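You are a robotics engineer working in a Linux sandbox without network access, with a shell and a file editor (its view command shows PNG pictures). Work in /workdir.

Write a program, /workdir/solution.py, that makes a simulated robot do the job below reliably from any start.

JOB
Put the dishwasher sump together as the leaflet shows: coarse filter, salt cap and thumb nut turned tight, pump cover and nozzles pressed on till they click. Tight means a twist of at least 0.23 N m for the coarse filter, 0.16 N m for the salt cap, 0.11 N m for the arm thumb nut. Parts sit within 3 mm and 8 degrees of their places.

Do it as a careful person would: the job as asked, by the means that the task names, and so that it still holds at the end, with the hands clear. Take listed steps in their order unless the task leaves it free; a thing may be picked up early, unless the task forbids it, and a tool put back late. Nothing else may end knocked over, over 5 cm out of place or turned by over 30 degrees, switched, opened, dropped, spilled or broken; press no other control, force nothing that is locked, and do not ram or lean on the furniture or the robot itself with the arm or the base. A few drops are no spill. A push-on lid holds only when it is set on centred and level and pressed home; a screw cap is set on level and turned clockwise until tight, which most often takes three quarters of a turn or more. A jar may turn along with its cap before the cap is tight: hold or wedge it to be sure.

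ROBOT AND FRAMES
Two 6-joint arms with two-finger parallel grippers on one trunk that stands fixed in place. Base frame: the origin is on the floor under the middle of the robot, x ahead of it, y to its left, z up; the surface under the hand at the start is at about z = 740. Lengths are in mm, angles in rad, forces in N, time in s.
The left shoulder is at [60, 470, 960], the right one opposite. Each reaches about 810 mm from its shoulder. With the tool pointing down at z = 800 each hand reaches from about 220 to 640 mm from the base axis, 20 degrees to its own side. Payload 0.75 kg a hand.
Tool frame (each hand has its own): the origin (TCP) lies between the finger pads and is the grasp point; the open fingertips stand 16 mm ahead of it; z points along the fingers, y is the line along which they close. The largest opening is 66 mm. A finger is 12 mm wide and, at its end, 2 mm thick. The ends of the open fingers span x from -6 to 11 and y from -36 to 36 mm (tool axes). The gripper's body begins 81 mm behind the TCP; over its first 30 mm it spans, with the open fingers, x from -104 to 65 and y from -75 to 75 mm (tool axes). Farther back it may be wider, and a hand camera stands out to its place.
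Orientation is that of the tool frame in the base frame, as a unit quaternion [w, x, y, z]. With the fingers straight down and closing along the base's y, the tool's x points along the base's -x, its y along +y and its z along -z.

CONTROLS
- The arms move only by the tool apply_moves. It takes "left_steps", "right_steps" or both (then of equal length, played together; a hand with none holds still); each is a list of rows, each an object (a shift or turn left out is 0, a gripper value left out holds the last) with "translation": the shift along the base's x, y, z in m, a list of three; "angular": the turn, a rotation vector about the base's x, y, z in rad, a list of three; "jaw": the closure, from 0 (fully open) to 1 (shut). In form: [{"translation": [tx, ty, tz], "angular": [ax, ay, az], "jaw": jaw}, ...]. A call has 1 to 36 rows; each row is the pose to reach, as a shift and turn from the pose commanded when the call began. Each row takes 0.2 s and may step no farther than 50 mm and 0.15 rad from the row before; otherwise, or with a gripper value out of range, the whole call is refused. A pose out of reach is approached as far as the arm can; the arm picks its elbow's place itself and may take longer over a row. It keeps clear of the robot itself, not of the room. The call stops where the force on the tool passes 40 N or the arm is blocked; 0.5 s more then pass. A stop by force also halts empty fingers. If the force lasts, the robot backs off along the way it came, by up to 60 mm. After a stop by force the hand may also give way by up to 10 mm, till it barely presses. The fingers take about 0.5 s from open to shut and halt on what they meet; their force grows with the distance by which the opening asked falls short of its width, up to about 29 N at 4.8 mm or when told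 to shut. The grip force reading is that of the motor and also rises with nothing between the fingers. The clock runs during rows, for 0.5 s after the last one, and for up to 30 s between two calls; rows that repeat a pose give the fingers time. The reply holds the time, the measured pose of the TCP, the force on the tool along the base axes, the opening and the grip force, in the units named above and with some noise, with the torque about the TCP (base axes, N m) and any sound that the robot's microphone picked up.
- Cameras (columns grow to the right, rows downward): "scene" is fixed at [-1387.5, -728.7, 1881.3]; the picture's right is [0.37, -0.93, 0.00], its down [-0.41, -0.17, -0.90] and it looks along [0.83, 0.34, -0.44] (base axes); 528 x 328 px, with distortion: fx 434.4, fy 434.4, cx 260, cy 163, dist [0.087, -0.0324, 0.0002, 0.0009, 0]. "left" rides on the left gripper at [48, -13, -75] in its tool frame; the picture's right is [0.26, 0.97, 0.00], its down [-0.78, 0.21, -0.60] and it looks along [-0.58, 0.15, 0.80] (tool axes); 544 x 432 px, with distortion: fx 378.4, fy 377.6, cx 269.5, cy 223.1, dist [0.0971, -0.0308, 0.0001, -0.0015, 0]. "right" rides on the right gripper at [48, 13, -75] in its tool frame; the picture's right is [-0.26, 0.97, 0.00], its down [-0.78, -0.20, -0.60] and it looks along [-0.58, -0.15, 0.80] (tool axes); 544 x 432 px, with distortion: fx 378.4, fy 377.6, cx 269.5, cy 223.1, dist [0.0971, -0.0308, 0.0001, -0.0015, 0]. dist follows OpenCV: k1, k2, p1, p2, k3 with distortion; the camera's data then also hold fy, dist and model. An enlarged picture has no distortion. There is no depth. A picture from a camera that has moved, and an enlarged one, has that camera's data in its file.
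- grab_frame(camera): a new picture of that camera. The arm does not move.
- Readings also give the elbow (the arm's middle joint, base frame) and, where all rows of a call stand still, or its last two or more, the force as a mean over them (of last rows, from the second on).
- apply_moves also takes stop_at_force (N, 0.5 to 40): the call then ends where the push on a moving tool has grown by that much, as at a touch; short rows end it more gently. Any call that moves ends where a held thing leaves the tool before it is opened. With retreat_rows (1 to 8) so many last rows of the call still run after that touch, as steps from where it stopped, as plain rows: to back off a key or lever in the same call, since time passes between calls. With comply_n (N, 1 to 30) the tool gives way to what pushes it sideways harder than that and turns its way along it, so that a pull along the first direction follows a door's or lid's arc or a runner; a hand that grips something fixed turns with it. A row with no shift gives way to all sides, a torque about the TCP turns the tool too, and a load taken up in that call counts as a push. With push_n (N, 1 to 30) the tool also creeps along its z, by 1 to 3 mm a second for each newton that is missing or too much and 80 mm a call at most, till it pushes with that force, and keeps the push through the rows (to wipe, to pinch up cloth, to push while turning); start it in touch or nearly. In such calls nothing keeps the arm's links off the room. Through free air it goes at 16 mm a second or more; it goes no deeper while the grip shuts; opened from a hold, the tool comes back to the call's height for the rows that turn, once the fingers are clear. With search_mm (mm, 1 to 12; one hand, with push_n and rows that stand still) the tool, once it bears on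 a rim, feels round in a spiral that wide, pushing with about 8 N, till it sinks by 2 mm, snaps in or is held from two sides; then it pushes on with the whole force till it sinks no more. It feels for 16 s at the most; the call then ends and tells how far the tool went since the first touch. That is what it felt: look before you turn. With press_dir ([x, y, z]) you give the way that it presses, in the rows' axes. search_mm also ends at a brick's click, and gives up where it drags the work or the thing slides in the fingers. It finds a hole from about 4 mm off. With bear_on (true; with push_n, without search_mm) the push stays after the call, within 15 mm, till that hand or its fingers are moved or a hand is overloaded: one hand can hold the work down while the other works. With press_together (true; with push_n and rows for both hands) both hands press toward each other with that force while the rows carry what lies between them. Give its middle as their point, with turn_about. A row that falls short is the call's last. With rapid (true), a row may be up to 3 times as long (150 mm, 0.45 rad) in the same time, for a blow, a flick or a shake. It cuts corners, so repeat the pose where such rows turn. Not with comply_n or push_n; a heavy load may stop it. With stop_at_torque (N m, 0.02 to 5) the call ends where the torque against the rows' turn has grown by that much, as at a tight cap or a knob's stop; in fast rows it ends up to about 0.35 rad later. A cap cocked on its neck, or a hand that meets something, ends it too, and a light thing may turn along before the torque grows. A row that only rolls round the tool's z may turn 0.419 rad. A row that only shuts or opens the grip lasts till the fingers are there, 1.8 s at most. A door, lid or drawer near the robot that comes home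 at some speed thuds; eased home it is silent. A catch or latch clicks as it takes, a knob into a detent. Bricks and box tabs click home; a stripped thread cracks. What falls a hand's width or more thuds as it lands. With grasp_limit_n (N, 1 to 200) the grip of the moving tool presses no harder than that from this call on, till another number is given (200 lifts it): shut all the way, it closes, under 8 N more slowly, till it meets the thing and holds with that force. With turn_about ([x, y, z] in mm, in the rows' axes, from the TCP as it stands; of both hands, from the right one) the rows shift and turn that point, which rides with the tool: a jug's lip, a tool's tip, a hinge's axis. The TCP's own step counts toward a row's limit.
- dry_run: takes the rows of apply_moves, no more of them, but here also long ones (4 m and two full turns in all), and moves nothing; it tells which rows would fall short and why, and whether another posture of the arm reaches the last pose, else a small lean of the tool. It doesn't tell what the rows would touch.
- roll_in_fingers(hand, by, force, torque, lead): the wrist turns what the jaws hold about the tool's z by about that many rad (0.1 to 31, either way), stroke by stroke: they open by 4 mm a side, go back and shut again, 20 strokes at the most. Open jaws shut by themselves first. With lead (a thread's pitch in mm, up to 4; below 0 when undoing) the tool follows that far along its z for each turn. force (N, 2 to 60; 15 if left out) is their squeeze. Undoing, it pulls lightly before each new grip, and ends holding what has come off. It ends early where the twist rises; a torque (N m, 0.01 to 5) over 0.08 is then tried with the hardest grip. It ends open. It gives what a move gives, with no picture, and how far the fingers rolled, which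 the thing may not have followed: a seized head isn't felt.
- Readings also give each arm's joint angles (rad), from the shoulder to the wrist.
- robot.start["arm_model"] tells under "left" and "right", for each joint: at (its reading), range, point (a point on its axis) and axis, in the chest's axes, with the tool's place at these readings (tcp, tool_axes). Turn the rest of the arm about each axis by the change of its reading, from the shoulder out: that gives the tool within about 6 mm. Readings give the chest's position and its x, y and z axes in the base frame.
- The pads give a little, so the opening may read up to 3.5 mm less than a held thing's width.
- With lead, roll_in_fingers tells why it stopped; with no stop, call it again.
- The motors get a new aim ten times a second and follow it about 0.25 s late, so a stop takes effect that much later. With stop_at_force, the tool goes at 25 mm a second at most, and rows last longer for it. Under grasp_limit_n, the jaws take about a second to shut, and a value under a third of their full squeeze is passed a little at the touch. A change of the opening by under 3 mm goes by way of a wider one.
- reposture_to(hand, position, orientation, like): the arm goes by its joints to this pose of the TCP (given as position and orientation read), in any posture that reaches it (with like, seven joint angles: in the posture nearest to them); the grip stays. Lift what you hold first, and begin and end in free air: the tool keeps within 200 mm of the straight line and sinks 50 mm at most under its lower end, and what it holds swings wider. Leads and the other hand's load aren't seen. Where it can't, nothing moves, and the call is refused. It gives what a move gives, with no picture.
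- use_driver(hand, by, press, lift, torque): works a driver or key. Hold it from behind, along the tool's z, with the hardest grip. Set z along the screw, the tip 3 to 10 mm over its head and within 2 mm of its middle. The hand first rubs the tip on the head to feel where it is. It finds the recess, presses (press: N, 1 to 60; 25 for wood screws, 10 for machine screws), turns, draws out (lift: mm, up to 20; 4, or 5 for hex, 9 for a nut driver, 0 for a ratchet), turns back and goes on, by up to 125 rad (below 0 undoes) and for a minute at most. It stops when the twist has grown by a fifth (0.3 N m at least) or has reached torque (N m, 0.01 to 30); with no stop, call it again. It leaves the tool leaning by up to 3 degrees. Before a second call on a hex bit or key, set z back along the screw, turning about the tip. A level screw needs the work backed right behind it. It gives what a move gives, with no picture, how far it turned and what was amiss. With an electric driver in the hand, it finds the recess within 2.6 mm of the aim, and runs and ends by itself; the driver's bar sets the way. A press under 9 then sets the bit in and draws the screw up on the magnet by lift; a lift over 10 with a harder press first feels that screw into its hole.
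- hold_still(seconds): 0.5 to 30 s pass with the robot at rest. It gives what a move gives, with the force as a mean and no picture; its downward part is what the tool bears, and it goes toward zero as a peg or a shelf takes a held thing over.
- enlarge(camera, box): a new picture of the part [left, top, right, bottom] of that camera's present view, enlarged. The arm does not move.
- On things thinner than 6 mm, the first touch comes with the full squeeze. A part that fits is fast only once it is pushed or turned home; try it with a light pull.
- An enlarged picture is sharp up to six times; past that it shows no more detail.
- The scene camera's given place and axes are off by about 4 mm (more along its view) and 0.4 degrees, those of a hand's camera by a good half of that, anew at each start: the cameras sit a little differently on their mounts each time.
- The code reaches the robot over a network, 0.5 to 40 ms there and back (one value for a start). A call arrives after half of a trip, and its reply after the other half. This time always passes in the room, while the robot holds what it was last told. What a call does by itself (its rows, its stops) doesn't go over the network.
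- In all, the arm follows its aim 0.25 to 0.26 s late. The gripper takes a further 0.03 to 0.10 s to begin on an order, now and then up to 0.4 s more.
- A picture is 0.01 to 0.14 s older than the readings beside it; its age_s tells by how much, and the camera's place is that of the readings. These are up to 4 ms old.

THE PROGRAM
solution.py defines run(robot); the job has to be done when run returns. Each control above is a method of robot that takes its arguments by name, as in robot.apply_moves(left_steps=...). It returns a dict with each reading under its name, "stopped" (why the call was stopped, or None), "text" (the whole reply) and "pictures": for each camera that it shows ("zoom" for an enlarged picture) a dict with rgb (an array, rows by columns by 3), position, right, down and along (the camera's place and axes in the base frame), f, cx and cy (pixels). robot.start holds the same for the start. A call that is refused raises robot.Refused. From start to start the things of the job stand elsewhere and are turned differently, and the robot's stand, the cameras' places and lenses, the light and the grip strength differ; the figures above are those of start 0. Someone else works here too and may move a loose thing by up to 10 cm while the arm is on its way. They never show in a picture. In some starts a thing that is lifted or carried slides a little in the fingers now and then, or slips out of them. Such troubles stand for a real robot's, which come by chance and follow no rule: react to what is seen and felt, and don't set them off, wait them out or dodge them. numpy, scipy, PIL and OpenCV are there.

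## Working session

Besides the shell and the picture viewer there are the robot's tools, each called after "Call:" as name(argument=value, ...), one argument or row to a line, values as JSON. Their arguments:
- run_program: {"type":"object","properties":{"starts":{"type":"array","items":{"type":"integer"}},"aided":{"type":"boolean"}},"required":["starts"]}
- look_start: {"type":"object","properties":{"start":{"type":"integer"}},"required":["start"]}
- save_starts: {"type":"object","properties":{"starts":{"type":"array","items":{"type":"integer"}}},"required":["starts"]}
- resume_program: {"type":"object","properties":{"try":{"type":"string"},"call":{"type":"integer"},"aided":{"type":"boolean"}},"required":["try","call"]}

Start 0 reads:
time: 0.0
left_position: [342.7, 88.6, 979.4]
left_orientation: [-0.004, 0.001, 1.0, 0.005]
left_wrist_force: [0.3, 0.3, -0.4]
left_ft_torque: [-0.02, -0.01, 0.0]
left_width: 66.0
left_finger_force: 0.1
left_joint angles: [0.932, 0.429, 0.0, 1.239, 0.002, 1.487, 0.93]
left_elbow: [166.9, 326.0, 1208.0]
right_position: [307.9, -175.4, 1072.6]
right_orientation: [-0.004, 0.0, 1.0, -0.003]
right_wrist_force: [0.7, -0.4, -0.1]
right_ft_torque: [-0.02, -0.04, -0.01]
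right_width: 66.0
right_finger_force: 0.0
right_joint angles: [0.871, 0.094, 0.0, 1.412, 0.0, 1.646, 0.869]
right_elbow: [115.9, -403.0, 1253.0]
chest position: [-0.0, 0.0, 959.9]
chest axes: [[1.0, 0.0, 0.0], [0.0, 1.0, 0.0], [0.0, 0.0, 1.0]]
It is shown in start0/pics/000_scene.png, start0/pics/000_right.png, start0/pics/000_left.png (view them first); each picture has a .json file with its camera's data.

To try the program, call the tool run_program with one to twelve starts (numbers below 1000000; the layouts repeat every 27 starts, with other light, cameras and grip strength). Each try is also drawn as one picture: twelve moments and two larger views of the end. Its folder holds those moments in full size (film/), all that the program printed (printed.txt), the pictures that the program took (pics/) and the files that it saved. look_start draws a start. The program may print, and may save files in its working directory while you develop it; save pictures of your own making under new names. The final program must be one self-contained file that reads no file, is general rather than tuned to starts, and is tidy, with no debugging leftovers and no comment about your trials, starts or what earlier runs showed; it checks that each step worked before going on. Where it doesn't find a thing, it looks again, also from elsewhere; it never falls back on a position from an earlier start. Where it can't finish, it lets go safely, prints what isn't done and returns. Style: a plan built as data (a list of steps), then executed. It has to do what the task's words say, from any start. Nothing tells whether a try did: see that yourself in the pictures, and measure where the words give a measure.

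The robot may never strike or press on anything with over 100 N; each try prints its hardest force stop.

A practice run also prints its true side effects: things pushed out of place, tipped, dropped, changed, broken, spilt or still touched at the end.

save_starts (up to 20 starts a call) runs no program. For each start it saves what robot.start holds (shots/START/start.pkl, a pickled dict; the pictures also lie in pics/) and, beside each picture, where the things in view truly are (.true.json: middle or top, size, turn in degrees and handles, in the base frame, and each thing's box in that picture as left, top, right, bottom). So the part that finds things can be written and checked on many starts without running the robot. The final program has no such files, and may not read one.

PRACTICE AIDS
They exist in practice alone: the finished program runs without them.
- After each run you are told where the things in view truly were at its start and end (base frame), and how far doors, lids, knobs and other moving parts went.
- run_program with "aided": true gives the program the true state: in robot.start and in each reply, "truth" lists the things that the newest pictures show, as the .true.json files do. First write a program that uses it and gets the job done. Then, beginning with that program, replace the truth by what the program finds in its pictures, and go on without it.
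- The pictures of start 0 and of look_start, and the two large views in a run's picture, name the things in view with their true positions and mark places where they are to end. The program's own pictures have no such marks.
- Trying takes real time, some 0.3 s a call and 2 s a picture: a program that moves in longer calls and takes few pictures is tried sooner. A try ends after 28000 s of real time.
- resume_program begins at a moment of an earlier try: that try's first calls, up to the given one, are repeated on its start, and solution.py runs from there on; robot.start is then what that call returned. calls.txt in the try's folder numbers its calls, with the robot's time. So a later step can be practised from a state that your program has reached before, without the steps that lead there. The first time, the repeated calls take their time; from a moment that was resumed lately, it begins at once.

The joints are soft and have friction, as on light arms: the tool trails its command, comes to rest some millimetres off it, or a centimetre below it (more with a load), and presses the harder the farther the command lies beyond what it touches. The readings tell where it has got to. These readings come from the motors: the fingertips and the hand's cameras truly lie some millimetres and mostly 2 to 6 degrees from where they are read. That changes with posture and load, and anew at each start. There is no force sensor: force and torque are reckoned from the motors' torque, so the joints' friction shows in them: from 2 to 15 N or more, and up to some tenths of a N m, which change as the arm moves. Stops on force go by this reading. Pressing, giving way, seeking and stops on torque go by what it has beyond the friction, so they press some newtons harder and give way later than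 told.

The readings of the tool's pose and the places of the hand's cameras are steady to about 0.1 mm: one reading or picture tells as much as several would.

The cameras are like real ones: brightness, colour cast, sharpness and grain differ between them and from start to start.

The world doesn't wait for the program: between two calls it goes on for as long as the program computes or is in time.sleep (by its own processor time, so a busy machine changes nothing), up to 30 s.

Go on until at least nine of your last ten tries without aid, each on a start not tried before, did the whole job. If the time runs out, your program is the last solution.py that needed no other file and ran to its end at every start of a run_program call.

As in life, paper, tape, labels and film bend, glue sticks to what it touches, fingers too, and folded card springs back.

```bash
cd /workdir; ls -laR . | head -60; nproc; free -g; python3 -c "import sys,cv2,numpy,scipy;print(sys.version,cv2.__version__,numpy.__version__,scipy.__version__)"
```

```text
.:
total 16
drwxr-xr-x  4 agent agent 4096 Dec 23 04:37 .
drwxr-xr-x 22 root  root  4096 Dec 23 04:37 ..
drwxr-xr-x  2 agent agent 4096 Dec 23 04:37 pics
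drwxr-xr-x  3 agent agent 4096 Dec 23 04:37 start0

./pics:
total 8
drwxr-xr-x 2 agent agent 4096 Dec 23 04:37 .
drwxr-xr-x 4 agent agent 4096 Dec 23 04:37 ..

./start0:
total 12
drwxr-xr-x 3 agent agent 4096 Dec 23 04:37 .
drwxr-xr-x 4 agent agent 4096 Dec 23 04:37 ..
drwxr-xr-x 2 agent agent 4096 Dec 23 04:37 pics

./start0/pics:
total 984
drwxr-xr-x 2 agent agent   4096 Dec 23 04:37 .
drwxr-xr-x 3 agent agent   4096 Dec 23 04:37 ..
-rw-r--r-- 1 agent agent    273 Jan  1  1970 000_left.json
-rw-r--r-- 1 agent agent 359692 Jan  1  1970 000_left.png
-rw-r--r-- 1 agent agent    278 Jan  1  1970 000_right.json
-rw-r--r-- 1 agent agent 336503 Jan  1  1970 000_right.png
-rw-r--r-- 1 agent agent    274 Jan  1  1970 000_scene.json
-rw-r--r-- 1 agent agent 284915 Jan  1  1970 000_scene.png
2
               total        used        free      shared  buff/cache   available
Mem:               3           0           3           0           0           3
Swap:              0           0           0
3.13.15 (main, Aug  5 2026, 12:25:43) [GCC 15.3.0] 4.12.0 2.3.5 1.16.1
```

View /workdir/start0/pics/000_scene.png

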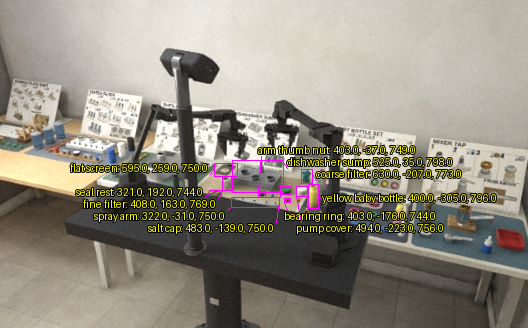

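View /workdir/start0/pics/000_right.png

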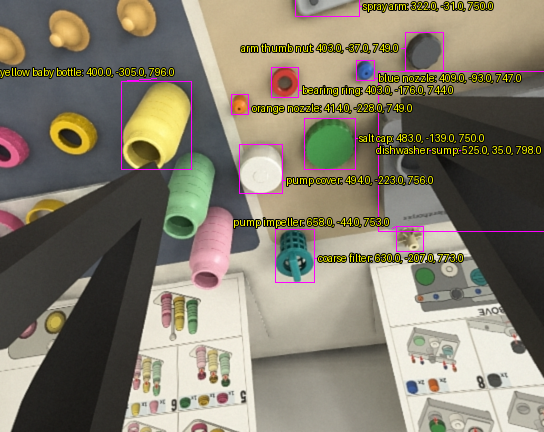

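View /workdir/start0/pics/000_left.png

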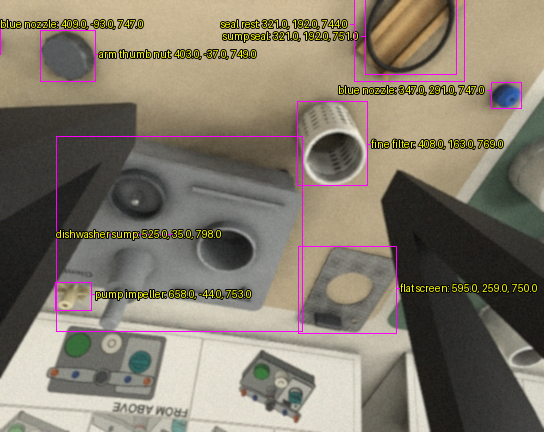

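Call:
save_starts(
  starts=[0,1,2,3,4,5,6,7,8,9,10,11,12,13,14,15,16,17,18,19],
)

```text
shots/0: start.pkl, pics/000_scene.true.json, pics/000_right.true.json, pics/000_left.true.json
shots/1: start.pkl, pics/000_scene.true.json, pics/000_right.true.json, pics/000_left.true.json
shots/2: start.pkl, pics/000_scene.true.json, pics/000_right.true.json, pics/000_left.true.json
shots/3: start.pkl, pics/000_scene.true.json, pics/000_right.true.json, pics/000_left.true.json
shots/4: start.pkl, pics/000_scene.true.json, pics/000_right.true.json, pics/000_left.true.json
shots/5: start.pkl, pics/000_scene.true.json, pics/000_right.true.json, pics/000_left.true.json
shots/6: start.pkl, pics/000_scene.true.json, pics/000_right.true.json, pics/000_left.true.json
shots/7: start.pkl, pics/000_scene.true.json, pics/000_right.true.json, pics/000_left.true.json
shots/8: start.pkl, pics/000_scene.true.json, pics/000_right.true.json, pics/000_left.true.json
shots/9: start.pkl, pics/000_scene.true.json, pics/000_right.true.json, pics/000_left.true.json
shots/10: start.pkl, pics/000_scene.true.json, pics/000_right.true.json, pics/000_left.true.json
shots/11: start.pkl, pics/000_scene.true.json, pics/000_right.true.json, pics/000_left.true.json
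shots/12: start.pkl, pics/000_scene.true.json, pics/000_right.true.json, pics/000_left.true.json
shots/13: start.pkl, pics/000_scene.true.json, pics/000_right.true.json, pics/000_left.true.json
shots/14: start.pkl, pics/000_scene.true.json, pics/000_right.true.json, pics/000_left.true.json
shots/15: start.pkl, pics/000_scene.true.json, pics/000_right.true.json, pics/000_left.true.json
shots/16: start.pkl, pics/000_scene.true.json, pics/000_right.true.json, pics/000_left.true.json
shots/17: start.pkl, pics/000_scene.true.json, pics/000_right.true.json, pics/000_left.true.json
shots/18: start.pkl, pics/000_scene.true.json, pics/000_right.true.json, pics/000_left.true.json
shots/19: start.pkl, pics/000_scene.true.json, pics/000_right.true.json, pics/000_left.true.json
```

```bash
cd /workdir; cat start0/pics/*.json; ls shots shots/0 shots/0/pics
```

```text
{"position": [295.5, 75.0, 1054.9], "right": [-0.2536, 0.9672, 0.0115], "down": [0.7813, 0.1978, 0.592], "along": [0.5704, 0.1591, -0.8058], "f": 378.4, "cx": 269.5, "cy": 223.1, "fy": 377.6, "dist": [0.0971, -0.0308, 0.0001, -0.0015, 0], "model": "radial", "age_s": 0.023}{"position": [260.5, -162.0, 1148.4], "right": [0.2564, 0.9665, -0.0096], "down": [0.7795, -0.2009, 0.5932], "along": [0.5714, -0.1596, -0.8049], "f": 378.4, "cx": 269.5, "cy": 223.1, "fy": 377.6, "dist": [0.0971, -0.0308, 0.0001, -0.0015, 0], "model": "radial", "age_s": 0.053}{"position": [-1387.5, -728.7, 1881.3], "right": [0.374, -0.9274, 0.0], "down": [-0.4122, -0.1662, -0.8958], "along": [0.8308, 0.335, -0.4445], "f": 434.4, "cx": 260.0, "cy": 163.0, "fy": 434.4, "dist": [0.087, -0.0324, 0.0002, 0.0009, 0], "model": "radial", "age_s": 0.051}shots:
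0
1
10
11
12
13
14
15
16
17
18
19
2
3
4
5
6
7
8
9

shots/0:
pics
start.pkl

shots/0/pics:
000_left.json
000_left.png
000_left.true.json
000_right.json
000_right.png
000_right.true.json
000_scene.json
000_scene.png
000_scene.true.json
```

```bash
cd /workdir; python3 -c "
import json,pickle
for c in ['scene','left','right']:
    d=json.load(open(f'shots/0/pics/000_{c}.true.json'))
    print(c, type(d))
    for t in (d if isinstance(d,list) else d.items()): print('  ',t)
s=pickle.load(open('shots/0/start.pkl','rb'))
for k,v in s.items():
    if k!='pictures': print(k,':',v)
print({k:list(v.keys()) for k,v in s['pictures'].items()})
"
```

```text
scene <class 'dict'>
   ('time_s', 0.0)
   ('things', [{'name': 'dishwasher sump', 'centre': [525.0, 35.0, 798.0], 'size': [240.0, 150.0, 117.0], 'yaw': -90.0, 'tilt': 0, 'foot_top_z': [740.0, 857.0], 'box': [232, 160, 283, 192]}, {'name': 'sump seal', 'centre': [321.0, 192.0, 751.0], 'size': [61.0, 61.0, 4.0], 'yaw': -115.0, 'tilt': 0, 'foot_top_z': [749.0, 753.0]}, {'name': 'flat screen', 'centre': [595.0, 259.0, 750.0], 'size': [84.0, 128.0, 20.0], 'yaw': -91.0, 'tilt': 0, 'foot_top_z': [740.0, 760.0], 'box': [214, 163, 237, 176]}, {'name': 'fine filter', 'centre': [408.0, 163.0, 769.0], 'size': [46.0, 46.0, 58.0], 'yaw': 172.0, 'tilt': 0, 'foot_top_z': [740.0, 798.0], 'box': [222, 176, 231, 190]}, {'name': 'pump impeller', 'centre': [658.0, -44.0, 753.0], 'size': [34.0, 32.0, 26.0], 'yaw': -141.0, 'tilt': 0, 'foot_top_z': [740.0, 766.0]}, {'name': 'bearing ring', 'centre': [403.0, -176.0, 744.0], 'size': [28.0, 27.0, 9.0], 'yaw': 133.0, 'tilt': 0, 'foot_top_z': [740.0, 749.0], 'box': [284, 198, 290, 202]}, {'name': 'spray arm', 'centre': [322.0, -31.0, 750.0], 'size': [244.0, 36.0, 19.0], 'yaw': -83.0, 'tilt': 0, 'foot_top_z':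 [740.0, 759.0], 'box': [231, 197, 279, 207]}, {'name': 'coarse filter', 'centre': [630.0, -207.0, 773.0], 'size': [52.0, 52.0, 65.0], 'yaw': 179.0, 'tilt': 0, 'foot_top_z': [740.0, 805.0], 'box': [301, 169, 312, 183]}, {'name': 'pump cover', 'centre': [494.0, -223.0, 756.0], 'size': [51.0, 51.0, 32.0], 'yaw': 18.0, 'tilt': 0, 'foot_top_z': [740.0, 772.0], 'box': [296, 186, 307, 196]}, {'name': 'salt cap', 'centre': [483.0, -139.0, 750.0], 'size': [57.0, 57.0, 19.0], 'yaw': 168.0, 'tilt': 0, 'foot_top_z': [740.0, 759.0], 'box': [280, 186, 291, 194]}, {'name': 'arm thumb nut', 'centre': [403.0, -37.0, 749.0], 'size': [30.0, 30.0, 17.0], 'yaw': -76.0, 'tilt': 0, 'foot_top_z': [740.0, 757.0], 'box': [258, 191, 265, 197]}, {'name': 'blue nozzle', 'centre': [347.0, 291.0, 747.0], 'size': [16.0, 16.0, 15.0], 'yaw': -119.0, 'tilt': 0, 'foot_top_z': [740.0, 755.0]}, {'name': 'orange nozzle', 'centre': [414.0, -228.0, 749.0], 'size': [16.0, 16.0, 19.0], 'yaw': -119.0, 'tilt': 0, 'foot_top_z': [740.0, 759.0]}, {'name': 'blue nozzle', 'centre': [409.0, -93.0, 747.0], 'size': [16.0, 16.0, 15.0], 'yaw': -109.0, 'tilt': 0, 'foot_top_z': [740.0, 755.0]}, {'name': 'seal rest', 'centre': [321.0, 192.0, 744.0], 'size': [34.0, 66.0, 9.0], 'yaw': -115.0, 'tilt': 0, 'foot_top_z': [740.0, 749.0], 'box': [209, 190, 221, 195]}, {'name': 'yellow baby bottle', 'centre': [400.0, -305.0, 796.0], 'size': [48.0, 48.0, 112.0], 'yaw': -90.0, 'tilt': 0, 'foot_top_z': [740.0, 852.0], 'box': [308, 184, 318, 208]}])
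left <class 'dict'>
   ('time_s', 0.0)
   ('things', [{'name': 'dishwasher sump', 'centre': [525.0, 35.0, 798.0], 'size': [240.0, 150.0, 117.0], 'yaw': -90.0, 'tilt': 0, 'foot_top_z': [740.0, 857.0], 'box': [56, 136, 302, 331]}, {'name': 'sump seal', 'centre': [321.0, 192.0, 751.0], 'size': [61.0, 61.0, 4.0], 'yaw': -115.0, 'tilt': 0, 'foot_top_z': [749.0, 753.0], 'box': [365, -4, 456, 74]}, {'name': 'flat screen', 'centre': [595.0, 259.0, 750.0], 'size': [84.0, 128.0, 20.0], 'yaw': -91.0, 'tilt': 0, 'foot_top_z': [740.0, 760.0], 'box': [298, 246, 396, 333]}, {'name': 'fine filter', 'centre': [408.0, 163.0, 769.0], 'size': [46.0, 46.0, 58.0], 'yaw': 172.0, 'tilt': 0, 'foot_top_z': [740.0, 798.0], 'box': [297, 101, 367, 185]}, {'name': 'pump impeller', 'centre': [658.0, -44.0, 753.0], 'size': [34.0, 32.0, 26.0], 'yaw': -141.0, 'tilt': 0, 'foot_top_z': [740.0, 766.0], 'box': [55, 282, 91, 310]}, {'name': 'bearing ring', 'centre': [403.0, -176.0, 744.0], 'size': [28.0, 27.0, 9.0], 'yaw': 133.0, 'tilt': 0, 'foot_top_z': [740.0, 749.0]}, {'name': 'spray arm', 'centre': [322.0, -31.0, 750.0], 'size': [244.0, 36.0, 19.0], 'yaw': -83.0, 'tilt': 0, 'foot_top_z': [740.0, 759.0]}, {'name': 'coarse filter', 'centre': [630.0, -207.0, 773.0], 'size': [52.0, 52.0, 65.0], 'yaw': 179.0, 'tilt': 0, 'foot_top_z': [740.0, 805.0]}, {'name': 'pump cover', 'centre': [494.0, -223.0, 756.0], 'size': [51.0, 51.0, 32.0], 'yaw': 18.0, 'tilt': 0, 'foot_top_z': [740.0, 772.0]}, {'name': 'salt cap', 'centre': [483.0, -139.0, 750.0], 'size': [57.0, 57.0, 19.0], 'yaw': 168.0, 'tilt': 0, 'foot_top_z': [740.0, 759.0]}, {'name': 'arm thumb nut', 'centre': [403.0, -37.0, 749.0], 'size': [30.0, 30.0, 17.0], 'yaw': -76.0, 'tilt': 0, 'foot_top_z': [740.0, 757.0], 'box': [40, 30, 95, 81]}, {'name': 'blue nozzle',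 'centre': [347.0, 291.0, 747.0], 'size': [16.0, 16.0, 15.0], 'yaw': -119.0, 'tilt': 0, 'foot_top_z': [740.0, 755.0], 'box': [491, 82, 521, 108]}, {'name': 'orange nozzle', 'centre': [414.0, -228.0, 749.0], 'size': [16.0, 16.0, 19.0], 'yaw': -119.0, 'tilt': 0, 'foot_top_z': [740.0, 759.0]}, {'name': 'blue nozzle', 'centre': [409.0, -93.0, 747.0], 'size': [16.0, 16.0, 15.0], 'yaw': -109.0, 'tilt': 0, 'foot_top_z': [740.0, 755.0], 'box': [-19, 25, 0, 54]}, {'name': 'seal rest', 'centre': [321.0, 192.0, 744.0], 'size': [34.0, 66.0, 9.0], 'yaw': -115.0, 'tilt': 0, 'foot_top_z': [740.0, 749.0], 'box': [354, -4, 464, 81]}, {'name': 'yellow baby bottle', 'centre': [400.0, -305.0, 796.0], 'size': [48.0, 48.0, 112.0], 'yaw': -90.0, 'tilt': 0, 'foot_top_z': [740.0, 852.0]}])
right <class 'dict'>
   ('time_s', 0.0)
   ('things', [{'name': 'dishwasher sump', 'centre': [525.0, 35.0, 798.0], 'size': [240.0, 150.0, 117.0], 'yaw': -90.0, 'tilt': 0, 'foot_top_z': [740.0, 857.0], 'box': [378, 71, 555, 231]}, {'name': 'sump seal', 'centre': [321.0, 192.0, 751.0], 'size': [61.0, 61.0, 4.0], 'yaw': -115.0, 'tilt': 0, 'foot_top_z': [749.0, 753.0]}, {'name': 'flat screen', 'centre': [595.0, 259.0, 750.0], 'size': [84.0, 128.0, 20.0], 'yaw': -91.0, 'tilt': 0, 'foot_top_z': [740.0, 760.0]}, {'name': 'fine filter', 'centre': [408.0, 163.0, 769.0], 'size': [46.0, 46.0, 58.0], 'yaw': 172.0, 'tilt': 0, 'foot_top_z': [740.0, 798.0]}, {'name': 'pump impeller', 'centre': [658.0, -44.0, 753.0], 'size': [34.0, 32.0, 26.0], 'yaw': -141.0, 'tilt': 0, 'foot_top_z': [740.0, 766.0], 'box': [396, 226, 423, 251]}, {'name': 'bearing ring', 'centre': [403.0, -176.0, 744.0], 'size': [28.0, 27.0, 9.0], 'yaw': 133.0, 'tilt': 0, 'foot_top_z': [740.0, 749.0], 'box': [271, 67, 298, 97]}, {'name': 'spray arm', 'centre':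 [322.0, -31.0, 750.0], 'size': [244.0, 36.0, 19.0], 'yaw': -83.0, 'tilt': 0, 'foot_top_z': [740.0, 759.0], 'box': [295, -1, 359, 16]}, {'name': 'coarse filter', 'centre': [630.0, -207.0, 773.0], 'size': [52.0, 52.0, 65.0], 'yaw': 179.0, 'tilt': 0, 'foot_top_z': [740.0, 805.0], 'box': [275, 229, 314, 282]}, {'name': 'pump cover', 'centre': [494.0, -223.0, 756.0], 'size': [51.0, 51.0, 32.0], 'yaw': 18.0, 'tilt': 0, 'foot_top_z': [740.0, 772.0], 'box': [239, 144, 282, 193]}, {'name': 'salt cap', 'centre': [483.0, -139.0, 750.0], 'size': [57.0, 57.0, 19.0], 'yaw': 168.0, 'tilt': 0, 'foot_top_z': [740.0, 759.0], 'box': [304, 118, 355, 169]}, {'name': 'arm thumb nut', 'centre': [403.0, -37.0, 749.0], 'size': [30.0, 30.0, 17.0], 'yaw': -76.0, 'tilt': 0, 'foot_top_z': [740.0, 757.0], 'box': [405, 32, 443, 70]}, {'name': 'blue nozzle', 'centre': [347.0, 291.0, 747.0], 'size': [16.0, 16.0, 15.0], 'yaw': -119.0, 'tilt': 0, 'foot_top_z': [740.0, 755.0]}, {'name': 'orange nozzle', 'centre': [414.0, -228.0, 749.0], 'size': [16.0, 16.0, 19.0], 'yaw': -119.0, 'tilt': 0, 'foot_top_z': [740.0, 759.0], 'box': [231, 94, 248, 114]}, {'name': 'blue nozzle', 'centre': [409.0, -93.0, 747.0], 'size': [16.0, 16.0, 15.0], 'yaw': -109.0, 'tilt': 0, 'foot_top_z': [740.0, 755.0], 'box': [356, 60, 374, 80]}, {'name': 'seal rest', 'centre': [321.0, 192.0, 744.0], 'size': [34.0, 66.0, 9.0], 'yaw': -115.0, 'tilt': 0, 'foot_top_z': [740.0, 749.0]}, {'name': 'yellow baby bottle', 'centre': [400.0, -305.0, 796.0], 'size': [48.0, 48.0, 112.0], 'yaw': -90.0, 'tilt': 0, 'foot_top_z': [740.0, 852.0], 'box': [121, 81, 191, 169]}])
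stopped : None
text : time: 0.0
left_position: [342.7, 88.6, 979.4]
left_orientation: [-0.004, 0.001, 1.0, 0.005]
left_wrist_force: [0.3, 0.3, -0.4]
left_ft_torque: [-0.02, -0.01, 0.0]
left_width: 66.0
left_finger_force: 0.1
left_joint angles: [0.932, 0.429, 0.0, 1.239, 0.002, 1.487, 0.93]
left_elbow: [166.9, 326.0, 1208.0]
right_position: [307.9, -175.4, 1072.6]
right_orientation: [-0.004, 0.0, 1.0, -0.003]
right_wrist_force: [0.7, -0.4, -0.1]
right_ft_torque: [-0.02, -0.04, -0.01]
right_width: 66.0
right_finger_force: 0.0
right_joint angles: [0.871, 0.094, 0.0, 1.412, 0.0, 1.646, 0.869]
right_elbow: [115.9, -403.0, 1253.0]
chest position: [-0.0, 0.0, 959.9]
chest axes: [[1.0, 0.0, 0.0], [0.0, 1.0, 0.0], [0.0, 0.0, 1.0]]
time : 0.0
left_position : [342.7, 88.6, 979.4]
left_orientation : [-0.004, 0.001, 1.0, 0.005]
left_wrist_force : [0.3, 0.3, -0.4]
left_ft_torque : [-0.02, -0.01, 0.0]
left_width : 66.0
left_finger_force : 0.1
left_joint angles : [0.932, 0.429, 0.0, 1.239, 0.002, 1.487, 0.93]
left_elbow : [166.9, 326.0, 1208.0]
right_position : [307.9, -175.4, 1072.6]
right_orientation : [-0.004, 0.0, 1.0, -0.003]
right_wrist_force : [0.7, -0.4, -0.1]
right_ft_torque : [-0.02, -0.04, -0.01]
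right_width : 66.0
right_finger_force : 0.0
right_joint angles : [0.871, 0.094, 0.0, 1.412, 0.0, 1.646, 0.869]
right_elbow : [115.9, -403.0, 1253.0]
chest position : [-0.0, 0.0, 959.9]
chest axes : [[1.0, 0.0, 0.0], [0.0, 1.0, 0.0], [0.0, 0.0, 1.0]]
arm_model : {'left': {'at': [0.93253, 0.42848, 0.0, 1.23901, 0.00122, 1.48789, 0.93044], 'range': [[-3.05433, 3.05433], [-1.81514, 1.22173], [0.0, 0.0], [0.03491, 3.10669], [-3.05433, 3.05433], [-1.8326, 2.19911], [-3.05433, 3.05433]], 'point': [[60.0, 470.0, -48.1], [60.0, 470.0, 0.0], [60.0, 470.0, 0.0], [166.5, 326.4, 248.1], [285.1, 166.5, 228.8], [344.4, 86.6, 219.1], [343.5, 87.6, 114.4]], 'axis': [[0.0, 0.0, -1.0], [0.8031, 0.5958, 0.0], [0.0, 0.0, 0.0], [0.8031, 0.5958, 0.0], [-0.593, 0.7994, 0.0967], [0.8031, 0.5959, -0.0013], [0.0093, -0.0104, 0.9999]], 'slides': [False, False, False, False, False, False, False], 'tcp': [342.7, 88.6, 19.4], 'tool_axes': [[-1.0, 0.0011, 0.0085], [0.0012, 0.9999, 0.0103], [-0.0085, 0.0104, -0.9999]]}, 'right': {'at': [0.87144, 0.09477, 0.0, 1.41127, 0.00052, 1.64619, 0.86987], 'range': [[-3.05433, 3.05433], [-1.81514, 1.22173], [0.0, 0.0], [0.03491, 3.10669], [-3.05433, 3.05433], [-1.8326, 2.19911], [-3.05433, 3.05433]], 'point': [[60.0, -470.0, -48.0], [60.0, -470.0, 0.0], [60.0, -470.0, 0.0], [116.4, -402.9, 293.0], [244.9, -250.2, 305.9], [309.2, -173.8, 312.4], [308.4, -174.6, 207.7]], 'axis': [[0.0, 0.0, 1.0], [-0.7653, 0.6437, 0.0], [0.0, 0.0, 0.0], [-0.7653, 0.6437, 0.0], [0.6424, 0.7637, 0.0647], [-0.7653, 0.6437, 0.0005], [-0.0072, -0.0078, -0.9999]], 'slides': [False, False, False, False, False, False, False], 'tcp': [307.8, -175.4, 112.7], 'tool_axes': [[-1.0, -0.0008, 0.0064], [-0.0009, 1.0, -0.0078], [-0.0064, -0.0078, -0.9999]]}}
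{'scene': ['position', 'right', 'down', 'along', 'f', 'cx', 'cy', 'fy', 'dist', 'model', 'age_s', 'rgb'], 'right': ['position', 'right', 'down', 'along', 'f', 'cx', 'cy', 'fy', 'dist', 'model', 'age_s', 'rgb'], 'left': ['position', 'right', 'down', 'along', 'f', 'cx', 'cy', 'fy', 'dist', 'model', 'age_s', 'rgb']}
```

Call:
save_starts(
  starts=[20,21,22,23,24,25,26,27,28,29],
)

```text
shots/20: start.pkl, pics/000_scene.true.json, pics/000_right.true.json, pics/000_left.true.json
shots/21: start.pkl, pics/000_scene.true.json, pics/000_right.true.json, pics/000_left.true.json
shots/22: start.pkl, pics/000_scene.true.json, pics/000_right.true.json, pics/000_left.true.json
shots/23: start.pkl, pics/000_scene.true.json, pics/000_right.true.json, pics/000_left.true.json
shots/24: start.pkl, pics/000_scene.true.json, pics/000_right.true.json, pics/000_left.true.json
shots/25: start.pkl, pics/000_scene.true.json, pics/000_right.true.json, pics/000_left.true.json
shots/26: start.pkl, pics/000_scene.true.json, pics/000_right.true.json, pics/000_left.true.json
shots/27: start.pkl, pics/000_scene.true.json, pics/000_right.true.json, pics/000_left.true.json
shots/28: start.pkl, pics/000_scene.true.json, pics/000_right.true.json, pics/000_left.true.json
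shots/29: start.pkl, pics/000_scene.true.json, pics/000_right.true.json, pics/000_left.true.json
```

```bash
cd /workdir; cat > lay.py <<'E'
import json,pickle,numpy as np,cv2
W=330
tiles=[]
col={'dishwasher sump':(120,120,120),'sump seal':(0,0,0),'flat screen':(160,160,200),'fine filter':(200,200,0),'pump impeller':(0,200,200),'bearing ring':(0,0,255),'spray arm':(180,100,180),'coarse filter':(128,128,0),'pump cover':(200,200,200),'salt cap':(0,160,0),'arm thumb nut':(60,60,60),'blue nozzle':(255,0,0),'orange nozzle':(0,128,255),'seal rest':(50,120,180)}
for s in range(30):
    th={}
    for c in ['scene','left','right']:
        for t in json.load(open(f'shots/{s}/pics/000_{c}.true.json'))['things']:
            th[(t['name'],tuple(t['centre']))]=t
    st=pickle.load(open(f'shots/{s}/start.pkl','rb'))
    im=np.full((230,W,3),255,np.uint8)
    P=lambda x,y:(int(W/2-y*0.36),int(300-x*0.36))
    for (n,c),t in th.items():
        a=np.radians(t['yaw']);u=np.array([np.cos(a),np.sin(a)]);v=np.array([-u[1],u[0]])
        pts=[P(*(np.array(c[:2])+i*u*t['size'][0]/2+j*v*t['size'][1]/2)) for i,j in [(1,1),(1,-1),(-1,-1),(-1,1)]]
        if n in col: cv2.fillPoly(im,[np.array(pts)],col[n])
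        else: cv2.polylines(im,[np.array(pts)],True,(0,0,0))
    cv2.putText(im,str(s),(5,20),0,0.6,(0,0,0))
    cv2.rectangle(im,(0,0),(W-1,229),(0,0,0))
    tiles.append(im)
    su=[t for (n,c),t in th.items() if n=='dishwasher sump'][0]
    print(s,len([1 for n,c in th if n in col]),su['centre'],su['size'],su['yaw'],su['foot_top_z'],st['left_position'],st['right_position'],st['chest position'],[n for n,c in th if n not in col])
cv2.imwrite('lay.png',np.vstack([np.hstack(tiles[i*5:i*5+5]) for i in range(6)]))
E
python3 lay.py
```

```text
0 15 [525.0, 35.0, 798.0] [240.0, 150.0, 117.0] -90.0 [740.0, 857.0] [342.7, 88.6, 979.4] [307.9, -175.4, 1072.6] [-0.0, 0.0, 959.9] ['yellow baby bottle']
1 16 [519.0, -60.0, 798.0] [240.0, 150.0, 117.0] -84.0 [740.0, 857.0] [341.9, 93.2, 1005.6] [381.4, -170.4, 979.6] [-0.2, 0.0, 960.1] []
2 16 [521.0, -18.0, 798.0] [240.0, 150.0, 117.0] -91.0 [740.0, 857.0] [318.1, 157.2, 1066.4] [330.8, -125.8, 1015.8] [-0.1, -0.2, 960.0] []
3 15 [565.0, 51.0, 798.0] [240.0, 150.0, 117.0] -101.0 [740.0, 857.0] [404.6, 263.0, 1054.1] [347.5, -68.3, 1031.1] [-0.2, -0.1, 960.0] ['yellow baby bottle']
4 15 [523.0, 4.0, 798.0] [240.0, 150.0, 117.0] -98.0 [740.0, 857.0] [363.6, 206.3, 1051.7] [277.4, -84.1, 1055.7] [0.1, -0.1, 960.0] ['trap cup']
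5 15 [526.0, 72.0, 798.0] [240.0, 150.0, 117.0] -174.0 [740.0, 857.0] [375.3, 186.0, 1022.2] [337.9, -104.8, 1016.8] [0.1, 0.1, 960.1] ['yellow baby bottle']
6 14 [545.0, 102.0, 798.0] [240.0, 150.0, 117.0] -99.0 [740.0, 857.0] [398.4, 303.2, 1058.3] [351.9, -36.5, 1004.5] [-0.0, -0.0, 959.8] ['trap cup', 'yellow baby bottle']
7 15 [532.0, 83.0, 798.0] [240.0, 150.0, 117.0] -96.0 [740.0, 857.0] [313.4, 277.0, 1106.1] [289.4, -13.9, 1043.7] [0.1, 0.1, 959.9] ['trap cup']
8 15 [522.0, -43.0, 798.0] [240.0, 150.0, 117.0] -89.0 [740.0, 857.0] [282.6, 65.1, 1057.5] [388.0, -226.2, 1002.7] [0.1, -0.1, 960.0] ['yellow baby bottle']
9 13 [525.0, 85.0, 798.0] [240.0, 150.0, 117.0] -90.0 [740.0, 857.0] [293.4, 199.2, 1099.5] [331.2, -125.9, 1053.9] [0.1, -0.2, 959.9] ['yellow baby bottle', 'bottle teat', 'green baby bottle']
10 13 [525.0, -165.0, 798.0] [240.0, 150.0, 117.0] -90.0 [740.0, 857.0] [353.9, 11.2, 977.7] [437.2, -347.1, 1045.4] [0.0, 0.1, 959.9] ['trap cup', 'outlet pipe', 'yellow baby bottle']
11 15 [532.0, 77.0, 798.0] [240.0, 150.0, 117.0] -95.0 [740.0, 857.0] [365.4, 202.9, 1037.2] [347.7, -67.1, 1019.8] [0.1, -0.2, 959.9] ['yellow baby bottle']
12 15 [575.0, 85.0, 798.0] [240.0, 150.0, 117.0] -90.0 [740.0, 857.0] [312.2, 168.0, 1046.5] [344.1, -84.4, 1038.8] [0.0, -0.0, 960.0] ['yellow baby bottle']
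13 16 [565.0, 8.0, 798.0] [240.0, 150.0, 117.0] -96.0 [740.0, 857.0] [332.0, 123.4, 1031.2] [348.5, -231.2, 1063.6] [-0.2, 0.1, 959.9] []
14 14 [535.0, -95.0, 798.0] [240.0, 150.0, 117.0] -55.0 [740.0, 857.0] [285.6, 53.5, 1051.9] [365.9, -291.8, 1061.7] [0.2, 0.0, 959.8] ['yellow baby bottle', 'green baby bottle']
15 16 [507.0, -77.0, 798.0] [240.0, 150.0, 117.0] -92.0 [740.0, 857.0] [279.8, 76.7, 1060.0] [311.1, -169.4, 1070.0] [0.1, -0.1, 960.0] []
16 15 [612.0, -102.0, 798.0] [240.0, 150.0, 117.0] 96.0 [740.0, 857.0] [285.1, 53.1, 1043.5] [430.4, -338.4, 1044.3] [0.1, -0.0, 960.0] ['yellow baby bottle']
17 15 [554.0, 114.0, 798.0] [240.0, 150.0, 117.0] -88.0 [740.0, 857.0] [311.5, 169.4, 1102.2] [388.3, -154.4, 979.7] [-0.0, 0.2, 959.8] ['yellow baby bottle']
18 15 [537.0, -46.0, 798.0] [240.0, 150.0, 117.0] 79.0 [740.0, 857.0] [328.1, 134.0, 1002.5] [378.4, -177.3, 981.1] [0.1, -0.1, 960.1] ['trap cup']
19 14 [507.0, 160.0, 798.0] [240.0, 150.0, 117.0] -90.0 [740.0, 857.0] [419.6, 305.5, 1010.8] [346.7, -70.5, 978.7] [0.0, -0.2, 960.1] ['yellow baby bottle', 'bottle teat']
20 15 [636.0, -64.0, 798.0] [240.0, 150.0, 117.0] -93.0 [740.0, 857.0] [271.2, 103.0, 1091.8] [307.3, -176.8, 1080.9] [-0.1, -0.1, 960.0] ['outlet pipe']
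21 13 [540.0, -80.0, 798.0] [240.0, 150.0, 117.0] -88.0 [740.0, 857.0] [320.8, 148.7, 1008.1] [389.2, -153.4, 979.7] [0.2, 0.1, 960.1] ['trap cup', 'outlet pipe', 'dip tube']
22 16 [525.0, -65.0, 798.0] [240.0, 150.0, 117.0] -90.0 [740.0, 857.0] [347.3, 69.0, 1032.1] [307.9, -175.1, 1098.8] [0.0, -0.2, 959.8] []
23 14 [550.0, 32.0, 798.0] [240.0, 150.0, 117.0] -85.0 [740.0, 857.0] [340.8, 96.3, 1009.6] [375.7, -183.4, 1001.8] [-0.0, -0.1, 960.2] ['yellow baby bottle', 'green baby bottle']
24 14 [544.0, 45.0, 798.0] [240.0, 150.0, 117.0] -96.0 [740.0, 857.0] [319.6, 153.2, 1038.9] [323.7, -143.2, 1015.1] [0.1, 0.0, 960.1] ['yellow baby bottle', 'bottle teat']
25 16 [510.0, -9.0, 798.0] [240.0, 150.0, 117.0] -79.0 [740.0, 857.0] [332.0, 124.5, 1055.0] [311.3, -169.8, 1099.1] [0.1, 0.1, 960.1] []
26 15 [548.0, 56.0, 798.0] [240.0, 150.0, 117.0] -90.0 [740.0, 857.0] [304.9, 181.5, 1109.4] [346.3, -75.0, 1038.3] [0.1, 0.2, 960.1] ['yellow baby bottle']
27 14 [525.0, 35.0, 798.0] [240.0, 150.0, 117.0] -90.0 [740.0, 857.0] [343.2, 87.2, 1026.5] [377.2, -180.6, 1004.1] [0.0, -0.1, 959.9] ['yellow baby bottle', 'green baby bottle']
28 14 [519.0, -60.0, 798.0] [240.0, 150.0, 117.0] -84.0 [740.0, 857.0] [388.8, 154.3, 979.8] [320.1, -151.6, 1052.5] [0.1, 0.0, 960.1] ['trap cup', 'outlet pipe']
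29 16 [521.0, -17.0, 798.0] [240.0, 150.0, 117.0] -91.0 [740.0, 857.0] [330.8, 126.9, 1013.3] [337.3, -107.6, 980.1] [-0.0, -0.2, 960.0] []
```

View /workdir/lay.png

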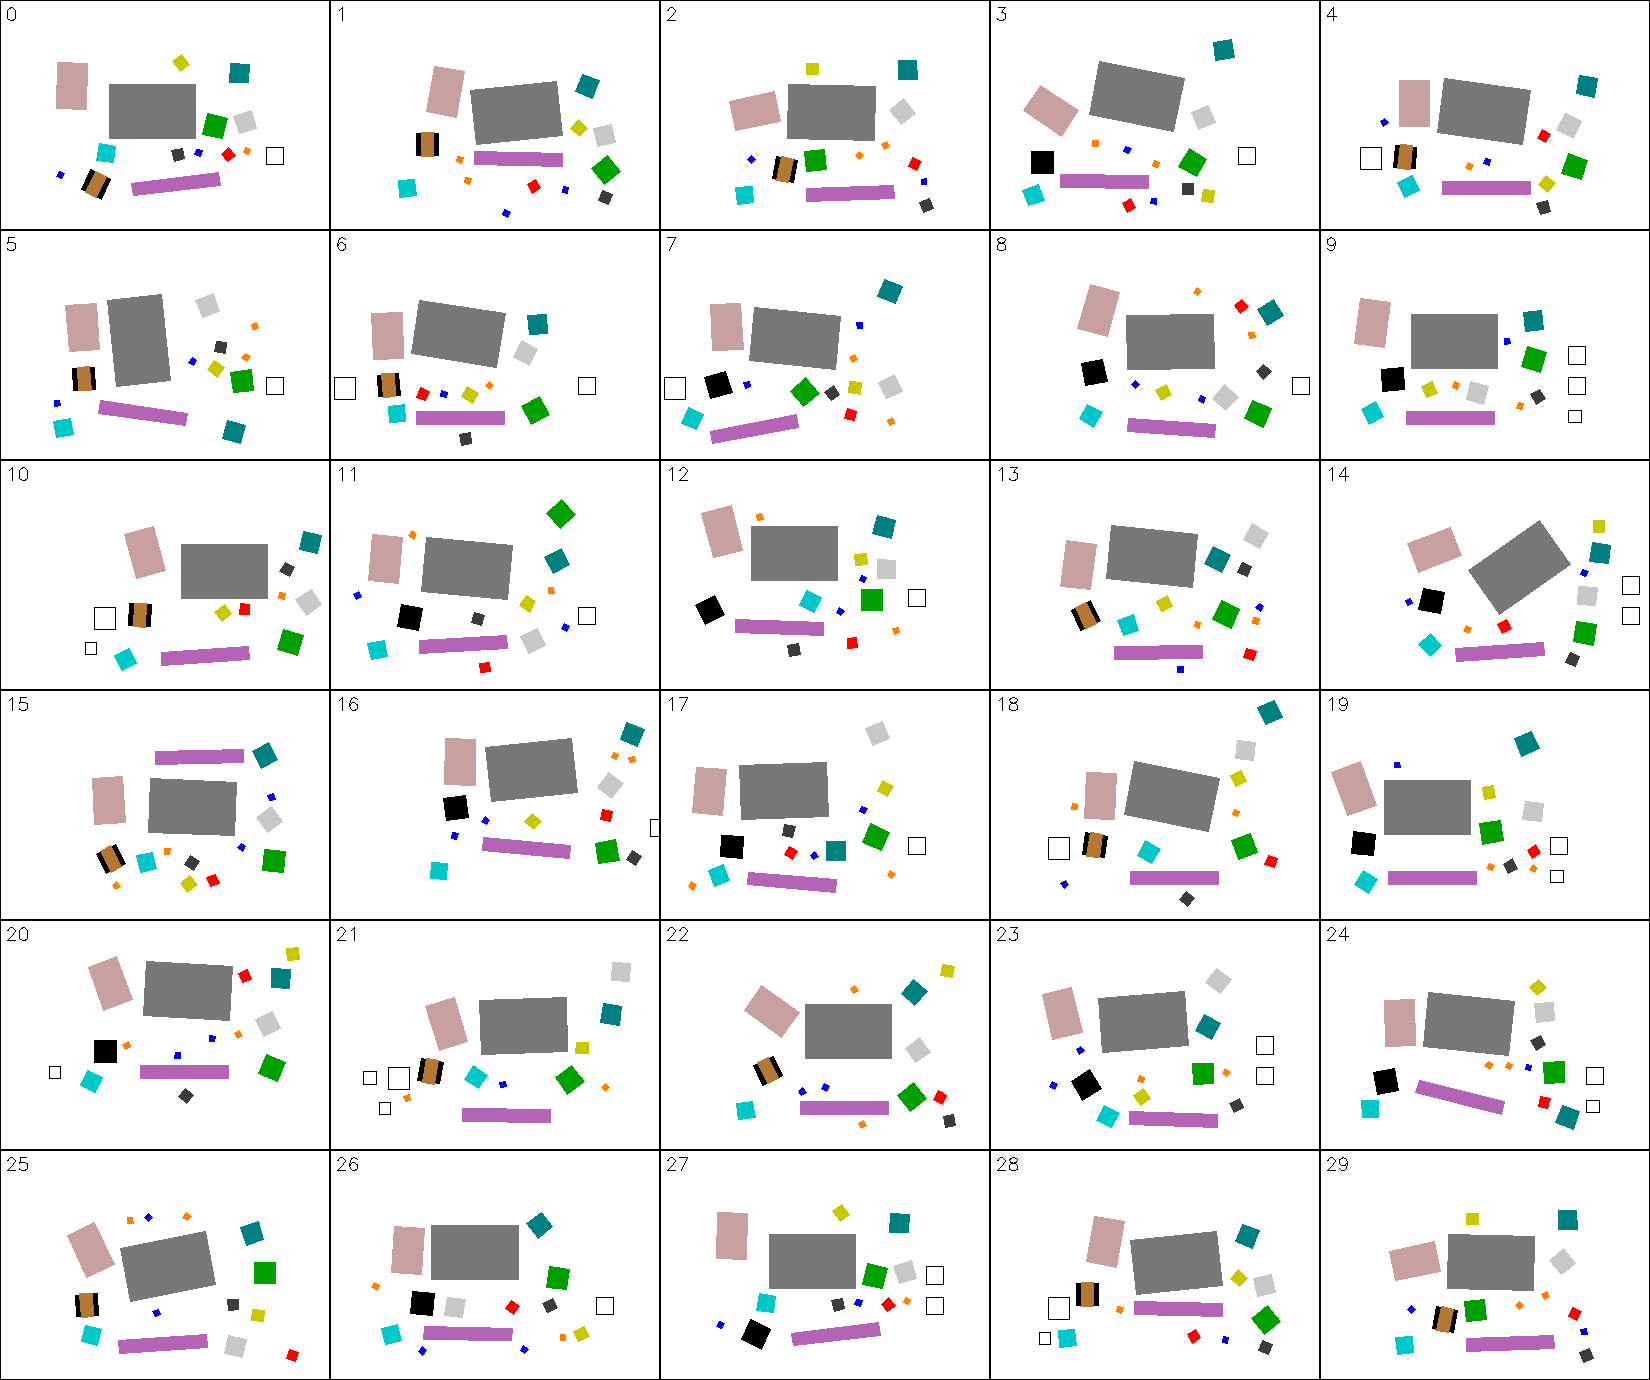

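```bash
mkdir -p /workdir/src; cd /workdir; cat > src/ex_base.py <<'E'
import numpy as np, cv2, pickle, time
from scipy.spatial.transform import Rotation as Rot
def qmat(q): return Rot.from_quat([q[1],q[2],q[3],q[0]]).as_matrix()
def rv(v): return Rot.from_rotvec(v).as_matrix()
DOWN=np.diag([-1.,1,-1])
def ori(yaw=0,pitch=0,roll=0):
    return rv([0,0,np.radians(yaw)])@rv([0,-np.radians(pitch),0])@rv([np.radians(roll),0,0])@DOWN
class Ex:
    def __init__(s,robot):
        s.r=robot; s.last=robot.start; s.log=[]
        s.cmd={h:(np.array(s.last[h+'_position']),qmat(s.last[h+'_orientation'])) for h in('left','right')}
        s.jaw={'left':0.,'right':0.}
    def pose(s,h): return np.array(s.last[h+'_position']),qmat(s.last[h+'_orientation'])
    def go(s,h,p,R=None,step=30,jaw=None,hold=0,**kw):
        p0,R0=s.cmd[h]
        if R is None:R=R0
        p=np.array(p,float);d=p-p0;w=Rot.from_matrix(R@R0.T).as_rotvec()
        n=int(max(1,np.ceil(np.linalg.norm(d)/step),np.ceil(np.linalg.norm(w)/0.12)))
        if jaw is not None:s.jaw[h]=jaw
        rows=[dict(translation=list(d*i/n/1000),angular=list(w*i/n),jaw=s.jaw[h]) for i in range(1,n+1)]
        rows+=[rows[-1]]*hold
        s.last=s.r.apply_moves(**{h+'_steps':rows},**kw)
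        s.cmd[h]=(p,R)
        q,Q=s.pose(h)
        print(h,'to',p.round(1),'err',(q-p).round(1),np.degrees(Rot.from_matrix(Q@R.T).as_rotvec()).round(2),'F',s.last[h+'_wrist_force'],'w',s.last[h+'_width'],s.last['stopped'],list(s.last.get('pictures',{})))
        return s.last
    def snap(s,cam,box=None):
        o=s.r.grab_frame(camera=cam) if box is None else s.r.enlarge(camera=cam,box=box)
        s.log.append(o); return o
    def save(s,name='log.pkl'): pickle.dump(s.log,open(name,'wb'))
E
cat > src/ex1.py <<'E'
def run(robot):
    e=Ex(robot)
    print([m for m in dir(robot) if not m.startswith('_')])
    o=e.go('left',[470,60,1030],ori(0,35))
    print(o['text'])
    o=e.snap('left'); print(o['text'],o.keys())
    for b in [[100,100,272,236],[272,100,444,236],[100,236,272,372],[272,236,444,372]]:
        o=e.snap('left',b)
    print(o['text'],{k:(v if k!='rgb' else v.shape) for k,v in o['pictures']['zoom'].items()})
    e.snap('scene',[200,90,330,220])
    e.save()
E
cat src/ex_base.py src/ex1.py > solution.py
```

```text
(no output)
```

Call:
run_program(
  starts=[0],
  aided=true,
)

```text
start 0: the program ran to its end; ended at 2 s after 7 calls; force stops 0; side effects: none; picture: runs/003_start0/film.png
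truly, at the start (base frame, mm): dishwasher sump middle [525.0, 35.0, 798.0], turned -90.0 degrees; sump seal middle [321.0, 192.0, 751.0], turned -115.0 degrees; flat screen middle [595.0, 259.0, 750.0], turned -91.0 degrees; fine filter middle [408.0, 163.0, 769.0], turned 172.0 degrees; pump impeller middle [658.0, -44.0, 753.0], turned -141.0 degrees; bearing ring middle [403.0, -176.0, 744.0], turned 133.0 degrees; spray arm middle [322.0, -31.0, 750.0], turned -83.0 degrees; coarse filter middle [630.0, -207.0, 773.0], turned 179.0 degrees; pump cover middle [494.0, -223.0, 756.0], turned 18.0 degrees; salt cap middle [483.0, -139.0, 750.0], turned 168.0 degrees; arm thumb nut middle [403.0, -37.0, 749.0], turned -76.0 degrees; blue nozzle middle [347.0, 291.0, 747.0], turned -119.0 degrees; orange nozzle middle [414.0, -228.0, 749.0], turned -119.0 degrees; blue nozzle middle [409.0, -93.0, 747.0], turned -109.0 degrees; seal rest middle [321.0, 192.0, 744.0], turned -115.0 degrees; yellow baby bottle middle [400.0, -305.0, 796.0], turned -90.0 degrees
truly, at the end (base frame, mm): dishwasher sump middle [525.0, 35.0, 798.0], turned -90.0 degrees; sump seal middle [321.0, 192.0, 751.0], turned -115.0 degrees; flat screen middle [595.0, 259.0, 750.0], turned -91.0 degrees; fine filter middle [408.0, 163.0, 769.0], turned 172.0 degrees; pump impeller middle [658.0, -44.0, 753.0], turned -141.0 degrees; bearing ring middle [403.0, -176.0, 744.0], turned 133.0 degrees; spray arm middle [322.0, -31.0, 750.0], turned -83.0 degrees; coarse filter middle [630.0, -207.0, 773.0], turned 179.0 degrees; pump cover middle [494.0, -223.0, 756.0], turned 18.0 degrees; salt cap middle [483.0, -139.0, 750.0], turned 168.0 degrees; arm thumb nut middle [403.0, -37.0, 749.0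], turned -76.0 degrees; blue nozzle middle [347.0, 291.0, 747.0], turned -119.0 degrees; orange nozzle middle [414.0, -228.0, 749.0], turned -119.0 degrees; blue nozzle middle [409.0, -93.0, 747.0], turned -109.0 degrees; yellow baby bottle middle [400.0, -305.0, 796.0], turned -90.0 degrees; bottle teat middle [315.0, -300.0, 758.0], turned -90.0 degrees
['Refused', 'start']
left to [ 470.   60. 1030.] err [-2.3  2.4  0.4] [ 0.06  0.81 -0.58] F [-7.2, 9.5, -2.9] w 66.0 None []
time: 1.7
left_position: [467.7, 62.4, 1030.4]
left_orientation: [0.294, 0.005, 0.956, -0.001]
left_wrist_force: [-7.2, 9.5, -2.9]
left_ft_torque: [0.11, 0.16, 0.08]
left_width: 66.0
left_finger_force: 0.0
left_joint angles: [0.942, 0.529, 0.0, 1.019, -0.497, 1.251, 1.009]
left_elbow: [178.9, 306.0, 1189.0]
right_position: [307.9, -175.3, 1072.7]
right_orientation: [-0.004, 0.0, 1.0, -0.003]
right_wrist_force: [-0.2, -1.1, -1.5]
right_ft_torque: [0.01, -0.02, 0.0]
right_width: 66.0
right_finger_force: 0.1
right_joint angles: [0.871, 0.094, 0.0, 1.41, 0.0, 1.646, 0.869]
right_elbow: [115.9, -403.0, 1253.0]
left joints allow a turn about the tool's z of: [4.014, -1.92]
chest position: [-0.0, 0.0, 959.9]
chest axes: [[1.0, 0.0, 0.0], [0.0, 1.0, 0.0], [0.0, 0.0, 1.0]]
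taken dict_keys(['stopped', 'text', 'taken', 'truth', 'pictures'])
3.22 times; it has an f, cx and cy of its own {'position': array([ 386.8,   49.6, 1065.7]), 'right': array([-0.2013,  0.969 , -0.1438]), 'down': array([0.3047, 0.2015, 0.931 ]), 'along': array([ 0.931 ,  0.1436, -0.3357]), 'f': 1217.0, 'cx': -8.1, 'cy': -39.5, 'age_s': 0.039, 'rgb': (435, 544, 3)}
```

```bash
cd /workdir; ls -R runs/003_start0; cat runs/003_start0/calls.txt; cat > mont.py <<'E'
import sys,cv2,numpy as np
# mont.py out cols scale [rot] files
out,cols,sc=sys.argv[1],int(sys.argv[2]),float(sys.argv[3]);fs=sys.argv[4:]
rot=fs[0]=='rot'
if rot:fs=fs[1:]
ims=[cv2.imread(f) for f in fs]
ims=[cv2.resize(i,None,fx=sc,fy=sc,interpolation=cv2.INTER_AREA if sc<1 else cv2.INTER_CUBIC) for i in ims]
H=max(i.shape[0] for i in ims);W=max(i.shape[1] for i in ims)
rows=-(-len(ims)//cols);M=np.zeros((H*rows,W*cols,3),np.uint8)
for k,i in enumerate(ims):M[k//cols*H:k//cols*H+i.shape[0],k%cols*W:k%cols*W+i.shape[1]]=i
if rot:M=M[::-1,::-1]
cv2.imwrite(out,M)
E
```

```text
runs/003_start0:
calls.txt
film
film.png
log.pkl
pics
printed.txt
solution.py

runs/003_start0/film:
00_0s.png
01_0s.png
02_0s.png
03_0s.png
04_0s.png
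05_0s.png
06_2s.png
07_2s.png
08_2s.png
09_2s.png
10_2s.png
11_2s.png

runs/003_start0/pics:
000_left.json
000_left.png
000_right.json
000_right.png
000_scene.json
000_scene.png
002_left.json
002_left.png
003_zoom.json
003_zoom.png
004_zoom.json
004_zoom.png
005_zoom.json
005_zoom.png
006_zoom.json
006_zoom.png
007_zoom.json
007_zoom.png
1 1.7 s apply_moves
2 1.8 s grab_frame
3 1.8 s enlarge
4 1.9 s enlarge
5 1.9 s enlarge
6 1.9 s enlarge
7 2.0 s enlarge
```

```bash
cd /workdir; P=runs/003_start0/pics; python3 mont.py m.png 2 1 rot $P/003_zoom.png $P/004_zoom.png $P/005_zoom.png $P/006_zoom.png; python3 mont.py m2.png 2 1 rot $P/002_left.png
```

```text
(no output)
```

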